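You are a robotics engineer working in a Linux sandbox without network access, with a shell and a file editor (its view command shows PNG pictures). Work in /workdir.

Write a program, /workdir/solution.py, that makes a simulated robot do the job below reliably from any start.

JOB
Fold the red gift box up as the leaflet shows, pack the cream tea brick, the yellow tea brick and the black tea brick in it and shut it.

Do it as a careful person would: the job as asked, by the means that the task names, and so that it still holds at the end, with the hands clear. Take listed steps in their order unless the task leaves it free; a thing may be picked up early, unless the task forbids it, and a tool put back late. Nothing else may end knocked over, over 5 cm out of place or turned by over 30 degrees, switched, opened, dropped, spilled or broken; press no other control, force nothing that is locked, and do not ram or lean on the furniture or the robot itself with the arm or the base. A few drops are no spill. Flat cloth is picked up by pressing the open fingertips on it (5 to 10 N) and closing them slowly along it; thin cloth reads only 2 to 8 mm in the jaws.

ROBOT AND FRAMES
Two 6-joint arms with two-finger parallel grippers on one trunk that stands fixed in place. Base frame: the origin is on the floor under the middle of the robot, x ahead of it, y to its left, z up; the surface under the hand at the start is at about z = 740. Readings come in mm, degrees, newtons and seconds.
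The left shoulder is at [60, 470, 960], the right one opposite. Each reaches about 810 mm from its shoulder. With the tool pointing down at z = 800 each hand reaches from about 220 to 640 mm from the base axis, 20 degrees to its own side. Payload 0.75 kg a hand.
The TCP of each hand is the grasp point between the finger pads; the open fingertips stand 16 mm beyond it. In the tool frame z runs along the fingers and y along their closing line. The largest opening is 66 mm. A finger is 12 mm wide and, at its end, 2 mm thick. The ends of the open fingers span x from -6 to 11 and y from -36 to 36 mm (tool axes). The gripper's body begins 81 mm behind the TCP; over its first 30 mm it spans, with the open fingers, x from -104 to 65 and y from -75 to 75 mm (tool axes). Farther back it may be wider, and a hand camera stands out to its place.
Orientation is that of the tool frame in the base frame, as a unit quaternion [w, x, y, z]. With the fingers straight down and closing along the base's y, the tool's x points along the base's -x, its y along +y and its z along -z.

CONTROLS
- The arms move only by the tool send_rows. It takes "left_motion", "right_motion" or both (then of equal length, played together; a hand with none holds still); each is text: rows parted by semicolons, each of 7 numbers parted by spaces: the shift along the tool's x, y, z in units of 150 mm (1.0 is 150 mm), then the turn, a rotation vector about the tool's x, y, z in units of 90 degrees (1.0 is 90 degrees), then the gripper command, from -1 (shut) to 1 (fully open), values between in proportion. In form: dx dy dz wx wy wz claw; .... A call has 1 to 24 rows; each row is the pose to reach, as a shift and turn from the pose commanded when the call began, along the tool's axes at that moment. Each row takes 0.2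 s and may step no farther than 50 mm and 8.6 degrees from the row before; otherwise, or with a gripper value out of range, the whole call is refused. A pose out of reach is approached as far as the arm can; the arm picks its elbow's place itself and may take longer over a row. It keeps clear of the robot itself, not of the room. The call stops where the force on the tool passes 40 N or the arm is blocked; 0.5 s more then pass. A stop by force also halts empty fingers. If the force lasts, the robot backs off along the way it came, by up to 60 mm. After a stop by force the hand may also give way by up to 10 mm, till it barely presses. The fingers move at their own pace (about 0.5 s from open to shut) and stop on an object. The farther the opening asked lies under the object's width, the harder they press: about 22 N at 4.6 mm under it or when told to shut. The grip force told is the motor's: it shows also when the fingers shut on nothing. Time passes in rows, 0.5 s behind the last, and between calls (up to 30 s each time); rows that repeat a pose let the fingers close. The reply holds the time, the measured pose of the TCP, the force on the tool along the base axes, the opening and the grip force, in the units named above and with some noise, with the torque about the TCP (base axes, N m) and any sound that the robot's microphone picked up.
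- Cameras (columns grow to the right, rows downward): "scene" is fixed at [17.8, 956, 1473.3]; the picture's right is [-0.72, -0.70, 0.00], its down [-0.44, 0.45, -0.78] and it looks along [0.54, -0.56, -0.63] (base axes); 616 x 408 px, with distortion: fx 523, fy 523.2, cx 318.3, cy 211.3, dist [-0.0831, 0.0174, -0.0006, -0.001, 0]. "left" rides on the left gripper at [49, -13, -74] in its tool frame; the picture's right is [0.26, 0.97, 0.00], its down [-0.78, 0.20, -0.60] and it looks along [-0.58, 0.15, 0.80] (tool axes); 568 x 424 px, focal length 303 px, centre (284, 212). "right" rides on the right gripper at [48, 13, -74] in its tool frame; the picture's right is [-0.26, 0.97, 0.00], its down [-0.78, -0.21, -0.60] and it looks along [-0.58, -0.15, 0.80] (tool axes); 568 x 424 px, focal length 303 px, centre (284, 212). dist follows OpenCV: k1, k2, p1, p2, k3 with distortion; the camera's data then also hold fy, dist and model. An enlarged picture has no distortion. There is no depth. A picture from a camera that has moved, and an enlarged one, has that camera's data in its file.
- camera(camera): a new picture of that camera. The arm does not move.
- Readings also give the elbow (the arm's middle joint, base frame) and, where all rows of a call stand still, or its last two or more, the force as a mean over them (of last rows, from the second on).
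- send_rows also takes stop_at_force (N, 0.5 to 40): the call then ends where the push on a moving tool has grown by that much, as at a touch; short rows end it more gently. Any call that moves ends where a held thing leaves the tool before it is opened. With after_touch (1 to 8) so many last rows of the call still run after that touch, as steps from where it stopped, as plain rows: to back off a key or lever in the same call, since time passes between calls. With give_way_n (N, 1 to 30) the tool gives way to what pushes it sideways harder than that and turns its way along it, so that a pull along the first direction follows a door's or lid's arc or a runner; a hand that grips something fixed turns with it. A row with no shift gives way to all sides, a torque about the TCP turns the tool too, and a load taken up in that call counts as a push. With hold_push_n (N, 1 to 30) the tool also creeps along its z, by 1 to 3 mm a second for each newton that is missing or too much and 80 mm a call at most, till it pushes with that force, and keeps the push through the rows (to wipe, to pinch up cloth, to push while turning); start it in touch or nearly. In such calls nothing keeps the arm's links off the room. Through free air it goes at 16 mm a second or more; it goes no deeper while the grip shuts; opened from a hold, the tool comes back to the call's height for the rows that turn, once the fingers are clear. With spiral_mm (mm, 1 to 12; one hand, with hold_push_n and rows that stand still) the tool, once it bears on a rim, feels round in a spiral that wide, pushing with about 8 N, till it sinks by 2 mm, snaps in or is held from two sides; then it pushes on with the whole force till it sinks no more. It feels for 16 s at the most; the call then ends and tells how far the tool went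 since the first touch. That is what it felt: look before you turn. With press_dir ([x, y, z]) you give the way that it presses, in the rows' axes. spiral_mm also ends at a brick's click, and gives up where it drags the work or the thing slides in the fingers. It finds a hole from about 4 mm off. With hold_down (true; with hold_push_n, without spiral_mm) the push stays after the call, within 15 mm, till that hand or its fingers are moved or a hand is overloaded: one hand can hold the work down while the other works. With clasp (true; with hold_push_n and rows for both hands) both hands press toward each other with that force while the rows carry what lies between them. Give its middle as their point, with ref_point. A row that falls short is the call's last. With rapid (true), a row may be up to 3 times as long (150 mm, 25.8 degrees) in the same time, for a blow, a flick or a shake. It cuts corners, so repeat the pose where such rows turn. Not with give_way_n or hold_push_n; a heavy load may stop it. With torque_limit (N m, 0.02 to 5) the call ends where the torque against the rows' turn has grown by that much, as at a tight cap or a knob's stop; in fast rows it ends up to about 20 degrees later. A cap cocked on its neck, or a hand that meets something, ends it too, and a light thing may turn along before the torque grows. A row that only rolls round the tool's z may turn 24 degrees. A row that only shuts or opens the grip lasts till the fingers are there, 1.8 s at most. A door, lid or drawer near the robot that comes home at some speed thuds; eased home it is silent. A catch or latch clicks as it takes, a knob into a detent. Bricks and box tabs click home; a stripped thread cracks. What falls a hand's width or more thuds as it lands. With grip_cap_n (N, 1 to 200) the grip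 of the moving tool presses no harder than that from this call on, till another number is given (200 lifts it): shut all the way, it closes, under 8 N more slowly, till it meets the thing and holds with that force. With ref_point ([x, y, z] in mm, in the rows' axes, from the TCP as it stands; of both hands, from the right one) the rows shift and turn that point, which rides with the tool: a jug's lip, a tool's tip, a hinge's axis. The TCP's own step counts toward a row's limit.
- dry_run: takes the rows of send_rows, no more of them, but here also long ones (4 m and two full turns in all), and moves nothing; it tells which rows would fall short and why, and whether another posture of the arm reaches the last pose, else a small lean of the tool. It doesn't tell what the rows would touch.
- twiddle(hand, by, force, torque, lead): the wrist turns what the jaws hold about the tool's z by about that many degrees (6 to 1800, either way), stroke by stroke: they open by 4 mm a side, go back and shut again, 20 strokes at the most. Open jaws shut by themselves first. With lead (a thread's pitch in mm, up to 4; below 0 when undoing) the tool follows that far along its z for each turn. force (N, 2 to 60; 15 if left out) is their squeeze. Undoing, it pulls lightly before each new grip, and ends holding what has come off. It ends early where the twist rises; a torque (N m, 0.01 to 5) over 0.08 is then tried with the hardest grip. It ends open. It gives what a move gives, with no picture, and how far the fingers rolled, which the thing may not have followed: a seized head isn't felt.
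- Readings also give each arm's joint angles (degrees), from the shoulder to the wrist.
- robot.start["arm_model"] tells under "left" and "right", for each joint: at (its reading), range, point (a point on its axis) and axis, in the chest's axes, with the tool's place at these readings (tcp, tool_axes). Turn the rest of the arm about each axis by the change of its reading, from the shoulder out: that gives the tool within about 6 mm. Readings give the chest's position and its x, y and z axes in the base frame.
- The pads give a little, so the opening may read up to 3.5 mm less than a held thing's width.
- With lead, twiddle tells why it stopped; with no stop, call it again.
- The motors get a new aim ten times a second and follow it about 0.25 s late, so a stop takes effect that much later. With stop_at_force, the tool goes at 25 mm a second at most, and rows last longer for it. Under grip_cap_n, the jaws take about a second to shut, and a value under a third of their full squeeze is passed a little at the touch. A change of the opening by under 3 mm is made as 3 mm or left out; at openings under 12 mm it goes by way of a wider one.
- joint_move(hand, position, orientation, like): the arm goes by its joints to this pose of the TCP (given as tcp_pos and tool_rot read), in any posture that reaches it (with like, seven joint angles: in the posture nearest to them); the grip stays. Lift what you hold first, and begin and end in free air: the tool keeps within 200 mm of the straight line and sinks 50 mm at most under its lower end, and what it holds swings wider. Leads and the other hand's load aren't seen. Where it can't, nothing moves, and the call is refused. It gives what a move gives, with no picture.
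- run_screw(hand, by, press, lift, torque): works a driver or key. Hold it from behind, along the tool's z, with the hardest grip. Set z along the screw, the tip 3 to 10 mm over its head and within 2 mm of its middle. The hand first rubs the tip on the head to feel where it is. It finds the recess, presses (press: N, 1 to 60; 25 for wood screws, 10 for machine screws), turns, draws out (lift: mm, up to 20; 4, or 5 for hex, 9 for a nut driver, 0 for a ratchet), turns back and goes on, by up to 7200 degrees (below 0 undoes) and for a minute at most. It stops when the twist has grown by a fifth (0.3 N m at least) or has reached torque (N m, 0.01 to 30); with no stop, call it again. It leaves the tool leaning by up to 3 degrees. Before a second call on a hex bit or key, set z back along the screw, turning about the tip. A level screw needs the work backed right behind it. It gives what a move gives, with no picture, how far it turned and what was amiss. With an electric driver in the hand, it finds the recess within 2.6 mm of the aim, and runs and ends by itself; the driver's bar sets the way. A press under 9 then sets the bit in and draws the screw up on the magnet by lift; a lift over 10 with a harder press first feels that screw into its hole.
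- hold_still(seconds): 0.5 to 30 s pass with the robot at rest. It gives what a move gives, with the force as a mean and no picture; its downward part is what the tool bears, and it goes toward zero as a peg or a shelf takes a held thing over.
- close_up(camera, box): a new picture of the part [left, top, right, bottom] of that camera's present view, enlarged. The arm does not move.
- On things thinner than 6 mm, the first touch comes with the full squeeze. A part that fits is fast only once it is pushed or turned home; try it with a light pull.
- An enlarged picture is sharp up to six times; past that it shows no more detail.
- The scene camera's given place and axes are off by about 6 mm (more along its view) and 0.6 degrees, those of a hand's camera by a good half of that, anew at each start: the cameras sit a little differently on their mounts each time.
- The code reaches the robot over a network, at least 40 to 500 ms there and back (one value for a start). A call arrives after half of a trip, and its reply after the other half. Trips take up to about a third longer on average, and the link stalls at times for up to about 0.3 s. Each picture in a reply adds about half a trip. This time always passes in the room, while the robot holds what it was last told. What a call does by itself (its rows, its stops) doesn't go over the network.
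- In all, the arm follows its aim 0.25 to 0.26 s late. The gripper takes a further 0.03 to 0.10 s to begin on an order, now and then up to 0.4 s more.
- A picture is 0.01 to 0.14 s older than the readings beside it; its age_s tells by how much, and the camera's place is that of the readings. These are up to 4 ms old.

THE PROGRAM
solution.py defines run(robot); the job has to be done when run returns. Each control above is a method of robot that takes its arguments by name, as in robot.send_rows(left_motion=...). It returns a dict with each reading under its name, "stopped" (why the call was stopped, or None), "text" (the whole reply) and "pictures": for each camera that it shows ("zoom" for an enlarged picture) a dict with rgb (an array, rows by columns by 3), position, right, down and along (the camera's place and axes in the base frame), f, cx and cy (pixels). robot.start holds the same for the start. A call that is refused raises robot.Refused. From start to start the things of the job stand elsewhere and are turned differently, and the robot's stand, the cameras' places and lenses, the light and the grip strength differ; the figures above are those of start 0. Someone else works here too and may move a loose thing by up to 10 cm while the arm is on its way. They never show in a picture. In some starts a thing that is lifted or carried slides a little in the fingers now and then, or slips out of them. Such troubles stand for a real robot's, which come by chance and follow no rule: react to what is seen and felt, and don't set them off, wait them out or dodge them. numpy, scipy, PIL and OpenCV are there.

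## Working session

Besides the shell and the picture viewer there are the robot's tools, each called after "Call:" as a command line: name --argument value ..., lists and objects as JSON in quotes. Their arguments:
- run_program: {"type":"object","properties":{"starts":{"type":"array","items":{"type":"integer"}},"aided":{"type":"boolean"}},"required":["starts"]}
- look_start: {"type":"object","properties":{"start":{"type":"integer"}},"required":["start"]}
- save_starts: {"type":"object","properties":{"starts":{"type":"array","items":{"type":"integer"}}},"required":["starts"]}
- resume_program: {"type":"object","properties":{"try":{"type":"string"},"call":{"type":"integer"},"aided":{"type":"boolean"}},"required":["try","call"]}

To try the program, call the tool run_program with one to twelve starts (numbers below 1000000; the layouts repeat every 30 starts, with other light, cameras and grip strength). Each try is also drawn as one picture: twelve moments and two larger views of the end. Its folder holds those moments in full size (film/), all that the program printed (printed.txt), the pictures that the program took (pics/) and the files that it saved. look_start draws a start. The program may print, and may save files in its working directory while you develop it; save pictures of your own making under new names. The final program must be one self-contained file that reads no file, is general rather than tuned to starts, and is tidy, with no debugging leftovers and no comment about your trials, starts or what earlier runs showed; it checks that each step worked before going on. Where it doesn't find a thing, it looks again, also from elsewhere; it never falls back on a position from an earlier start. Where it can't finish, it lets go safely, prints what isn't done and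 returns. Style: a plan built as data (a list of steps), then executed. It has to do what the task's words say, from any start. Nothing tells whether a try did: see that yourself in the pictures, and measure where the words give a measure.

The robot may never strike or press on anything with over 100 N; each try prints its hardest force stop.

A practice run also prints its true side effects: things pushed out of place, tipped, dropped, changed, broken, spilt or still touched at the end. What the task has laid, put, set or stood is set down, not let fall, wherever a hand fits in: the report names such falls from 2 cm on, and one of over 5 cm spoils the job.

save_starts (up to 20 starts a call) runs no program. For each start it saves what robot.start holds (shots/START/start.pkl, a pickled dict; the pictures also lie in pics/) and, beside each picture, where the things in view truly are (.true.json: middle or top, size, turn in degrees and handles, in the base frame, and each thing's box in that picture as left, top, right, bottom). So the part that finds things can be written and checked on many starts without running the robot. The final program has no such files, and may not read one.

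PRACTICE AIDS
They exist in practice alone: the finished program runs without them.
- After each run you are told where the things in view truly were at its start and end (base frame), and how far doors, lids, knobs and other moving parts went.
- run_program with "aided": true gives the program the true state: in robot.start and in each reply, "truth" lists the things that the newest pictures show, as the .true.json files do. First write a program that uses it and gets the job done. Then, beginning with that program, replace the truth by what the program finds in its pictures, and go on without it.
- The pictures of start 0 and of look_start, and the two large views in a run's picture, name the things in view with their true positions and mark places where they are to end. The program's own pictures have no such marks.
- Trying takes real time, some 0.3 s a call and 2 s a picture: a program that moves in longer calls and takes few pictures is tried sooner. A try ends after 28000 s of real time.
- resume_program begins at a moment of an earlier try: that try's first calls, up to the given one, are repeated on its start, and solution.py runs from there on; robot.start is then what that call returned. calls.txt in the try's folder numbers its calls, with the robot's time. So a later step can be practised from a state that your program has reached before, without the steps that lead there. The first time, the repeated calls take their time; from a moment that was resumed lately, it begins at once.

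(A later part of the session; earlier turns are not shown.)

Call:
run_program --starts '[57,58,54,46,62,48]'

```text
start 57: the program ran to its end; ended at 1962 s after 995 calls; force stops 0; side effects: none; picture: runs/112_start57/film.png
truly, at the start (base frame, mm): red gift box middle [448.0, 191.0, 741.0], turned 44.0 degrees; tea brick middle [213.0, 66.0, 749.0], turned -14.0 degrees; red gift box inside top [447.0, 192.0, 743.0], turned 44.0 degrees; tea brick middle [271.0, -179.0, 749.0], turned 65.0 degrees; tea brick middle [442.0, -110.0, 749.0], turned -59.0 degrees; red gift box left front ear middle [419.0, 42.0, 741.0], turned to -0.0 degrees (shut 90.0, open 0.0); red gift box right back ear middle [479.0, 337.0, 741.0], turned to 0.0 degrees (shut 90.0, open 0.0); red gift box right lid wing middle [415.0, 389.0, 741.0], turned to 0.0 degrees (shut 90.0, open 0.0); red gift box back wall middle [390.0, 251.0, 741.0], turned to -0.0 degrees (shut 90.0, open 0.0); red gift box right side middle [538.0, 277.0, 741.0], turned to 0.0 degrees (shut 90.0, open 0.0); red gift box lid middle [335.0, 308.0, 741.0], turned to -0.0 degrees (shut 90.0, open 0.0); red gift box left side middle [359.0, 104.0, 741.0], turned to 0.0 degrees (shut 90.0, open 0.0); red gift box lid flap middle [283.0, 362.0, 741.0], turned to 0.0 degrees (shut 90.0, open 0.0); red gift box right front ear middle [598.0, 214.0, 741.0], turned to -0.0 degrees (shut 90.0, open 0.0); red gift box front wall middle [506.0, 130.0, 741.0], turned to -0.0 degrees (shut 90.0, open 0.0); red gift box left back ear middle [301.0, 165.0, 741.0], turned to 0.0 degrees (shut 90.0, open 0.0)
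truly, at the end (base frame, mm): red gift box middle [402.0, -79.0, 741.0], turned 1.0 degrees; red gift box wall top middle [403.0, -138.0, 787.0], turned to 89.3 degrees (shut 90.0, open 0.0); red gift box left lid wing middle [305.0, -77.0, 770.0], turned to 89.4 degrees (shut 90.0, open 0.0); red gift box left side middle [300.0, -82.0, 764.0], turned to 89.6 degrees (shut 90.0, open 0.0); red gift box lid flap middle [403.0, -129.0, 768.0], turned to 86.5 degrees (shut 90.0, open 0.0); red gift box front wall middle [404.0, -141.0, 764.0], turned to 89.3 degrees (shut 90.0, open 0.0); red gift box inner wall middle [403.0, -134.0, 765.0], turned to 89.8 degrees (shut 90.0, open 0.0); red gift box lid middle [402.0, -72.0, 786.0], turned to 93.0 degrees (shut 90.0, open 0.0); red gift box back wall middle [401.0, -17.0, 764.0], turned to 87.2 degrees (shut 90.0, open 0.0); red gift box right side middle [503.0, -77.0, 764.0], turned to 90.5 degrees (shut 90.0, open 0.0); leaflet middle [673.0, 593.0, 873.0], turned -85.0 degrees
truly, parts that move: red gift box left front ear turns from 90 (shut) to 0 (open) degrees: -0 at the start, -38.1 to 137.4 on the way, 89.6 at the end; red gift box right back ear turns from 90 (shut) to 0 (open) degrees: 0 at the start, -33.8 to 172 on the way, 89.4 at the end; red gift box right lid wing turns from 90 (shut) to 0 (open) degrees: 0 at the start, 0 to 172 on the way, 89.4 at the end; red gift box back wall turns from 90 (shut) to 0 (open) degrees: -0 at the start, -1.1 to 90.7 on the way, 87.2 at the end; red gift box right side turns from 90 (shut) to 0 (open) degrees: 0 at the start, -0.8 to 148.6 on the way, 90.5 at the end; red gift box lid turns from 90 (shut) to 0 (open) degrees: -0 at the start, -0 to 93 on the way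, 93 at the end; red gift box left side turns from 90 (shut) to 0 (open) degrees: 0 at the start, -1.7 to 149.7 on the way, 89.6 at the end; red gift box lid flap turns from 90 (shut) to 0 (open) degrees: 0 at the start, 0 to 106.4 on the way, 86.5 at the end
The box is folded, packed and shut.

start 58: the program ran to its end; ended at 1627 s after 1022 calls; force stops 0; side effects: none; picture: runs/112_start58/film.png
truly, at the start (base frame, mm): red gift box middle [270.0, 237.0, 741.0], turned 33.0 degrees; tea brick middle [400.0, -55.0, 749.0], turned -90.0 degrees; red gift box inside top [269.0, 239.0, 743.0], turned 33.0 degrees; tea brick middle [227.0, -18.0, 749.0], turned -88.0 degrees; tea brick middle [318.0, -238.0, 749.0], turned 137.0 degrees; leaflet middle [606.0, 491.0, 873.0], turned -88.0 degrees; red gift box right side middle [375.0, 304.0, 741.0], turned to 0.0 degrees (shut 90.0, open 0.0); red gift box right front ear middle [422.0, 231.0, 741.0], turned to -0.0 degrees (shut 90.0, open 0.0); red gift box right back ear middle [329.0, 375.0, 741.0], turned to 0.0 degrees (shut 90.0, open 0.0); red gift box right lid wing middle [276.0, 438.0, 741.0], turned to 0.0 degrees (shut 90.0, open 0.0); red gift box front wall middle [316.0, 166.0, 741.0], turned to -0.0 degrees (shut 90.0, open 0.0); red gift box wall top middle [330.0, 144.0, 741.0], turned to -0.0 degrees (shut 90.0, open 0.0); red gift box left front ear middle [213.0, 97.0, 741.0], turned to -0.0 degrees (shut 90.0, open 0.0); red gift box inner wall middle [344.0, 123.0, 741.0], turned to -0.0 degrees (shut 90.0, open 0.0); red gift box back wall middle [225.0, 308.0, 741.0], turned to -0.0 degrees (shut 90.0, open 0.0); red gift box lid middle [182.0, 374.0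, 741.0], turned to -0.0 degrees (shut 90.0, open 0.0)
truly, at the end (base frame, mm): red gift box middle [401.0, -75.0, 741.0], turned 2.0 degrees; red gift box wall top middle [403.0, -134.0, 787.0], turned to 88.2 degrees (shut 90.0, open 0.0); red gift box left lid wing middle [304.0, -74.0, 770.0], turned to 88.3 degrees (shut 90.0, open 0.0); red gift box left side middle [300.0, -79.0, 764.0], turned to 90.1 degrees (shut 90.0, open 0.0); red gift box lid flap middle [403.0, -125.0, 768.0], turned to 86.4 degrees (shut 90.0, open 0.0); red gift box front wall middle [403.0, -137.0, 764.0], turned to 89.3 degrees (shut 90.0, open 0.0); red gift box inner wall middle [403.0, -130.0, 765.0], turned to 90.9 degrees (shut 90.0, open 0.0); red gift box lid middle [401.0, -68.0, 786.0], turned to 93.1 degrees (shut 90.0, open 0.0); leaflet middle [606.0, 491.0, 873.0], turned -88.0 degrees; red gift box back wall middle [399.0, -12.0, 764.0], turned to 87.2 degrees (shut 90.0, open 0.0); red gift box right side middle [502.0, -72.0, 764.0], turned to 91.4 degrees (shut 90.0, open 0.0)
truly, parts that move: red gift box right side turns from 90 (shut) to 0 (open) degrees: 0 at the start, -2.4 to 152.3 on the way, 91.4 at the end; red gift box right front ear turns from 90 (shut) to 0 (open) degrees: -0 at the start, -47.8 to 136.7 on the way, 89.6 at the end; red gift box right back ear turns from 90 (shut) to 0 (open) degrees: 0 at the start, -47.7 to 172 on the way, 89.4 at the end; red gift box right lid wing turns from 90 (shut) to 0 (open) degrees: 0 at the start, 0 to 172 on the way, 88.5 at the end; red gift box front wall turns from 90 (shut) to 0 (open) degrees: -0 at the start, -0 to 90.6 on the way, 89.3 at the end; red gift box wall top turns from 90 (shut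) to 0 (open) degrees: -0 at the start, -0 to 98.3 on the way, 88.2 at the end; red gift box left front ear turns from 90 (shut) to 0 (open) degrees: -0 at the start, -54.2 to 135.4 on the way, 89.6 at the end; red gift box inner wall turns from 90 (shut) to 0 (open) degrees: -0 at the start, -0 to 110 on the way, 90.9 at the end
The box is folded, packed and shut.

start 54: the program ran to its end; ended at 1920 s after 1173 calls; force stops 0; side effects: none; picture: runs/112_start54/film.png
truly, at the start (base frame, mm): red gift box middle [286.0, 60.0, 741.0], turned 11.0 degrees; tea brick middle [237.0, -207.0, 749.0], turned 102.0 degrees; red gift box inside top [285.0, 62.0, 743.0], turned 11.0 degrees; tea brick middle [277.0, -349.0, 749.0], turned -170.0 degrees; tea brick middle [522.0, -161.0, 749.0], turned 47.0 degrees; red gift box front wall middle [302.0, -22.0, 741.0], turned to -0.0 degrees (shut 90.0, open 0.0); red gift box wall top middle [307.0, -48.0, 741.0], turned to -0.0 degrees (shut 90.0, open 0.0); red gift box back wall middle [269.0, 143.0, 741.0], turned to -0.0 degrees (shut 90.0, open 0.0); red gift box inner wall middle [312.0, -73.0, 741.0], turned to -0.0 degrees (shut 90.0, open 0.0); red gift box right side middle [407.0, 84.0, 741.0], turned to 0.0 degrees (shut 90.0, open 0.0); red gift box right front ear middle [424.0, -1.0, 741.0], turned to -0.0 degrees (shut 90.0, open 0.0); red gift box left front ear middle [181.0, -49.0, 741.0], turned to -0.0 degrees (shut 90.0, open 0.0); red gift box right back ear middle [391.0, 166.0, 741.0], turned to 0.0 degrees (shut 90.0, open 0.0); samples carton middle [705.0, -360.0, 815.0], turned -87.0 degrees; red gift box lid middle [254.0, 221.0, 741.0], turned to -0.0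 degrees (shut 90.0, open 0.0); red gift box right lid wing middle [365.0, 245.0, 741.0], turned to 0.0 degrees (shut 90.0, open 0.0)
truly, at the end (base frame, mm): red gift box middle [409.0, -73.0, 741.0], turned 1.0 degrees; red gift box inside top [409.0, -71.0, 743.0], turned 1.0 degrees; red gift box wall top middle [409.0, -131.0, 787.0], turned to 88.7 degrees (shut 90.0, open 0.0); red gift box left lid wing middle [311.0, -69.0, 770.0], turned to 88.7 degrees (shut 90.0, open 0.0); red gift box left side middle [307.0, -74.0, 764.0], turned to 90.3 degrees (shut 90.0, open 0.0); red gift box lid flap middle [409.0, -123.0, 768.0], turned to 86.5 degrees (shut 90.0, open 0.0); red gift box front wall middle [409.0, -134.0, 764.0], turned to 89.3 degrees (shut 90.0, open 0.0); red gift box inner wall middle [409.0, -127.0, 765.0], turned to 90.4 degrees (shut 90.0, open 0.0); red gift box lid middle [408.0, -65.0, 786.0], turned to 93.0 degrees (shut 90.0, open 0.0); leaflet middle [636.0, 344.0, 873.0], turned -79.0 degrees; red gift box back wall middle [408.0, -10.0, 764.0], turned to 87.2 degrees (shut 90.0, open 0.0); red gift box right side middle [510.0, -71.0, 764.0], turned to 90.3 degrees (shut 90.0, open 0.0)
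truly, parts that move: red gift box front wall turns from 90 (shut) to 0 (open) degrees: -0 at the start, -0 to 90.6 on the way, 89.3 at the end; red gift box wall top turns from 90 (shut) to 0 (open) degrees: -0 at the start, -0 to 98.2 on the way, 88.7 at the end; red gift box back wall turns from 90 (shut) to 0 (open) degrees: -0 at the start, -2.8 to 90.7 on the way, 87.2 at the end; red gift box inner wall turns from 90 (shut) to 0 (open) degrees: -0 at the start, -0 to 108.8 on the way, 90.4 at the end; red gift box right side turns from 90 (shut) to 0 (open) degrees: 0 at the start, -0.6 to 149.9 on the way, 90.3 at the end; red gift box right front ear turns from 90 (shut) to 0 (open) degrees: -0 at the start, -39.4 to 136.6 on the way, 89.6 at the end; red gift box left front ear turns from 90 (shut) to 0 (open) degrees: -0 at the start, -48.1 to 136.8 on the way, 89.6 at the end; red gift box right back ear turns from 90 (shut) to 0 (open) degrees: 0 at the start, -39.4 to 172 on the way, 89.4 at the end
The box is folded, packed and shut.

start 46: the program ran to its end; ended at 2080 s after 1157 calls; force stops 0; side effects: none; picture: runs/112_start46/film.png
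truly, at the start (base frame, mm): red gift box middle [312.0, 222.0, 741.0], turned -167.0 degrees; tea brick middle [357.0, -197.0, 749.0], turned -175.0 degrees; red gift box inside top [312.0, 221.0, 743.0], turned -167.0 degrees; tea brick middle [226.0, -208.0, 749.0], turned -130.0 degrees; tea brick middle [450.0, -139.0, 749.0], turned -119.0 degrees; red gift box back wall middle [330.0, 140.0, 741.0], turned to -0.0 degrees (shut 90.0, open 0.0); red gift box lid middle [348.0, 63.0, 741.0], turned to -0.0 degrees (shut 90.0, open 0.0); red gift box left back ear middle [451.0, 168.0, 741.0], turned to 0.0 degrees (shut 90.0, open 0.0); red gift box right lid wing middle [237.0, 35.0, 741.0], turned to 0.0 degrees (shut 90.0, open 0.0); red gift box left lid wing middle [459.0, 85.0, 741.0], turned to 0.0 degrees (shut 90.0, open 0.0); red gift box lid flap middle [364.0, -10.0, 741.0], turned to 0.0 degrees (shut 90.0, open 0.0); red gift box left side middle [433.0, 250.0, 741.0], turned to 0.0 degrees (shut 90.0, open 0.0); red gift box front wall middle [293.0, 305.0, 741.0], turned to -0.0 degrees (shut 90.0, open 0.0); red gift box wall top middle [288.0, 330.0, 741.0], turned to -0.0 degrees (shut 90.0, open 0.0); red gift box left front ear middle [414.0, 334.0, 741.0], turned to -0.0 degrees (shut 90.0, open 0.0); red gift box inner wall middle [282.0, 355.0, 741.0], turned to -0.0 degrees (shut 90.0, open 0.0)
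truly, at the end (base frame, mm): red gift box middle [409.0, -75.0, 741.0], turned 2.0 degrees; red gift box wall top middle [411.0, -134.0, 787.0], turned to 87.7 degrees (shut 90.0, open 0.0); red gift box left lid wing middle [312.0, -74.0, 770.0], turned to 89.2 degrees (shut 90.0, open 0.0); red gift box left side middle [307.0, -79.0, 764.0], turned to 89.1 degrees (shut 90.0, open 0.0); red gift box lid flap middle [411.0, -126.0, 768.0], turned to 86.6 degrees (shut 90.0, open 0.0); red gift box front wall middle [411.0, -137.0, 764.0], turned to 89.3 degrees (shut 90.0, open 0.0); red gift box inner wall middle [411.0, -130.0, 765.0], turned to 91.5 degrees (shut 90.0, open 0.0); red gift box lid middle [409.0, -68.0, 786.0], turned to 92.9 degrees (shut 90.0, open 0.0); red gift box back wall middle [407.0, -13.0, 764.0], turned to 87.2 degrees (shut 90.0, open 0.0); leaflet middle [682.0, 468.0, 873.0], turned -84.0 degrees; red gift box right side middle [510.0, -72.0, 764.0], turned to 90.4 degrees (shut 90.0, open 0.0)
truly, parts that move: red gift box back wall turns from 90 (shut) to 0 (open) degrees: -0 at the start, -2.5 to 90.8 on the way, 87.2 at the end; red gift box lid turns from 90 (shut) to 0 (open) degrees: -0 at the start, -0 to 92.9 on the way, 92.9 at the end; red gift box left back ear turns from 90 (shut) to 0 (open) degrees: 0 at the start, -39.4 to 172 on the way, 89.3 at the end; red gift box right lid wing turns from 90 (shut) to 0 (open) degrees: 0 at the start, 0 to 172 on the way, 92.9 at the end; red gift box left lid wing turns from 90 (shut) to 0 (open) degrees: 0 at the start, 0 to 172 on the way, 89.2 at the end; red gift box lid flap turns from 90 (shut) to 0 (open) degrees: 0 at the start, 0 to 103.6 on the way, 86.6 at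 the end; red gift box left side turns from 90 (shut) to 0 (open) degrees: 0 at the start, -0.7 to 150 on the way, 89.1 at the end; red gift box front wall turns from 90 (shut) to 0 (open) degrees: -0 at the start, -0 to 90.9 on the way, 89.3 at the end
lay the first brick aside: the right hand does not hold what it should (opening 0 mm)
pack the cream brick: the right hand does not hold what it should (opening 0 mm)
pack the yellow brick: the right hand does not hold what it should (opening 0 mm)
The box is folded, packed and shut.

start 62: the program ran to its end; ended at 1791 s after 1053 calls; force stops 0; side effects: none; picture: runs/112_start62/film.png
truly, at the start (base frame, mm): red gift box middle [371.0, 260.0, 741.0], turned 7.0 degrees; tea brick middle [279.0, 16.0, 749.0], turned 105.0 degrees; red gift box inside top [371.0, 262.0, 743.0], turned 7.0 degrees; tea brick middle [266.0, -122.0, 749.0], turned -158.0 degrees; tea brick middle [423.0, -18.0, 749.0], turned 65.0 degrees; red gift box back wall middle [361.0, 344.0, 741.0], turned to -0.0 degrees (shut 90.0, open 0.0); red gift box lid middle [351.0, 422.0, 741.0], turned to -0.0 degrees (shut 90.0, open 0.0); red gift box left back ear middle [238.0, 328.0, 741.0], turned to 0.0 degrees (shut 90.0, open 0.0); red gift box left side middle [247.0, 245.0, 741.0], turned to 0.0 degrees (shut 90.0, open 0.0); red gift box left lid wing middle [238.0, 411.0, 741.0], turned to 0.0 degrees (shut 90.0, open 0.0); red gift box right back ear middle [484.0, 358.0, 741.0], turned to 0.0 degrees (shut 90.0, open 0.0); red gift box front wall middle [381.0, 176.0, 741.0], turned to -0.0 degrees (shut 90.0, open 0.0); red gift box right side middle [494.0, 275.0, 741.0], turned to 0.0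 degrees (shut 90.0, open 0.0); red gift box right lid wing middle [464.0, 438.0, 741.0], turned to 0.0 degrees (shut 90.0, open 0.0); red gift box lid flap middle [342.0, 496.0, 741.0], turned to 0.0 degrees (shut 90.0, open 0.0); red gift box wall top middle [384.0, 151.0, 741.0], turned to -0.0 degrees (shut 90.0, open 0.0)
truly, at the end (base frame, mm): red gift box middle [399.0, -80.0, 741.0], turned 0.0 degrees; red gift box wall top middle [399.0, -138.0, 787.0], turned to 89.2 degrees (shut 90.0, open 0.0); red gift box left lid wing middle [302.0, -75.0, 770.0], turned to 88.8 degrees (shut 90.0, open 0.0); red gift box left side middle [298.0, -80.0, 764.0], turned to 91.0 degrees (shut 90.0, open 0.0); red gift box lid flap middle [399.0, -130.0, 768.0], turned to 86.6 degrees (shut 90.0, open 0.0); red gift box front wall middle [399.0, -142.0, 764.0], turned to 89.3 degrees (shut 90.0, open 0.0); red gift box inner wall middle [399.0, -134.0, 765.0], turned to 89.9 degrees (shut 90.0, open 0.0); red gift box lid middle [399.0, -73.0, 786.0], turned to 92.9 degrees (shut 90.0, open 0.0); red gift box back wall middle [399.0, -17.0, 764.0], turned to 87.2 degrees (shut 90.0, open 0.0); red gift box right side middle [500.0, -80.0, 764.0], turned to 91.4 degrees (shut 90.0, open 0.0); leaflet middle [679.0, 543.0, 873.0], turned -77.0 degrees
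truly, parts that move: red gift box back wall turns from 90 (shut) to 0 (open) degrees: -0 at the start, -1.3 to 90.7 on the way, 87.2 at the end; red gift box lid turns from 90 (shut) to 0 (open) degrees: -0 at the start, -0 to 92.9 on the way, 92.9 at the end; red gift box left back ear turns from 90 (shut) to 0 (open) degrees: 0 at the start, -48.6 to 172 on the way, 89.4 at the end; red gift box left side turns from 90 (shut) to 0 (open) degrees: 0 at the start, -1.7 to 152.4 on the way, 91 at the end; red gift box left lid wing turns from 90 (shut) to 0 (open) degrees: 0 at the start, 0 to 172 on the way, 88.8 at the end; red gift box right back ear turns from 90 (shut) to 0 (open) degrees: 0 at the start, -35.3 to 172 on the way, 89.4 at the end; red gift box front wall turns from 90 (shut) to 0 (open) degrees: -0 at the start, -0 to 90.6 on the way, 89.3 at the end; red gift box right side turns from 90 (shut) to 0 (open) degrees: 0 at the start, -0.2 to 149.1 on the way, 91.4 at the end
The box is folded, packed and shut.

start 48: the program ran to its end; ended at 2083 s after 1080 calls; force stops 1, the hardest at 40 N; side effects: none; picture: runs/112_start48/film.png
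truly, at the start (base frame, mm): red gift box middle [377.0, 296.0, 741.0], turned 20.0 degrees; tea brick middle [469.0, -107.0, 749.0], turned 18.0 degrees; red gift box inside top [377.0, 298.0, 743.0], turned 20.0 degrees; tea brick middle [377.0, -173.0, 749.0], turned -177.0 degrees; tea brick middle [291.0, -1.0, 749.0], turned -151.0 degrees; red gift box front wall middle [406.0, 217.0, 741.0], turned to -0.0 degrees (shut 90.0, open 0.0); red gift box right side middle [494.0, 339.0, 741.0], turned to 0.0 degrees (shut 90.0, open 0.0); red gift box wall top middle [415.0, 193.0, 741.0], turned to -0.0 degrees (shut 90.0, open 0.0); red gift box back wall middle [348.0, 375.0, 741.0], turned to -0.0 degrees (shut 90.0, open 0.0); red gift box right front ear middle [524.0, 257.0, 741.0], turned to -0.0 degrees (shut 90.0, open 0.0); red gift box inner wall middle [424.0, 169.0, 741.0], turned to -0.0 degrees (shut 90.0, open 0.0); red gift box right back ear middle [465.0, 417.0, 741.0], turned to 0.0 degrees (shut 90.0, open 0.0); red gift box left side middle [261.0, 253.0, 741.0], turned to 0.0 degrees (shut 90.0, open 0.0); red gift box left front ear middle [291.0, 172.0, 741.0], turned to -0.0 degrees (shut 90.0, open 0.0); red gift box left back ear middle [232.0, 332.0, 741.0], turned to 0.0 degrees (shut 90.0, open 0.0); red gift box lid middle [321.0, 449.0, 741.0], turned to -0.0 degrees (shut 90.0, open 0.0)
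truly, at the end (base frame, mm): red gift box middle [400.0, -71.0, 741.0], turned 2.0 degrees; red gift box wall top middle [402.0, -129.0, 787.0], turned to 87.7 degrees (shut 90.0, open 0.0); red gift box left lid wing middle [304.0, -69.0, 770.0], turned to 93.8 degrees (shut 90.0, open 0.0); red gift box left side middle [299.0, -74.0, 764.0], turned to 89.2 degrees (shut 90.0, open 0.0); red gift box lid flap middle [402.0, -121.0, 768.0], turned to 86.5 degrees (shut 90.0, open 0.0); red gift box front wall middle [403.0, -132.0, 764.0], turned to 89.3 degrees (shut 90.0, open 0.0); red gift box inner wall middle [402.0, -125.0, 765.0], turned to 91.4 degrees (shut 90.0, open 0.0); red gift box lid middle [400.0, -63.0, 786.0], turned to 93.0 degrees (shut 90.0, open 0.0); red gift box back wall middle [398.0, -8.0, 764.0], turned to 87.2 degrees (shut 90.0, open 0.0); red gift box right side middle [502.0, -67.0, 764.0], turned to 90.1 degrees (shut 90.0, open 0.0)
truly, parts that move: red gift box front wall turns from 90 (shut) to 0 (open) degrees: -0 at the start, -0 to 90.8 on the way, 89.3 at the end; red gift box right side turns from 90 (shut) to 0 (open) degrees: 0 at the start, -0.3 to 151.9 on the way, 90.1 at the end; red gift box wall top turns from 90 (shut) to 0 (open) degrees: -0 at the start, -0 to 98.5 on the way, 87.7 at the end; red gift box back wall turns from 90 (shut) to 0 (open) degrees: -0 at the start, -1.4 to 91 on the way, 87.2 at the end; red gift box right front ear turns from 90 (shut) to 0 (open) degrees: -0 at the start, -47.6 to 137.1 on the way, 89.6 at the end; red gift box inner wall turns from 90 (shut) to 0 (open) degrees: -0 at the start, -0 to 109.6 on the way, 91.4 at the end; red gift box right back ear turns from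 90 (shut) to 0 (open) degrees: 0 at the start, -47.6 to 172 on the way, 89.4 at the end; red gift box left side turns from 90 (shut) to 0 (open) degrees: 0 at the start, -1.7 to 155 on the way, 89.2 at the end
lay the first brick aside: the right hand does not hold what it should (opening 0 mm)
calibrate the arms at the work place: stopped in row 3 (left hand): the force on the tool passed its limit at 40 N (the readings are from after the stop); the commanded pose is now the measured one
The box is folded, packed and shut.
```

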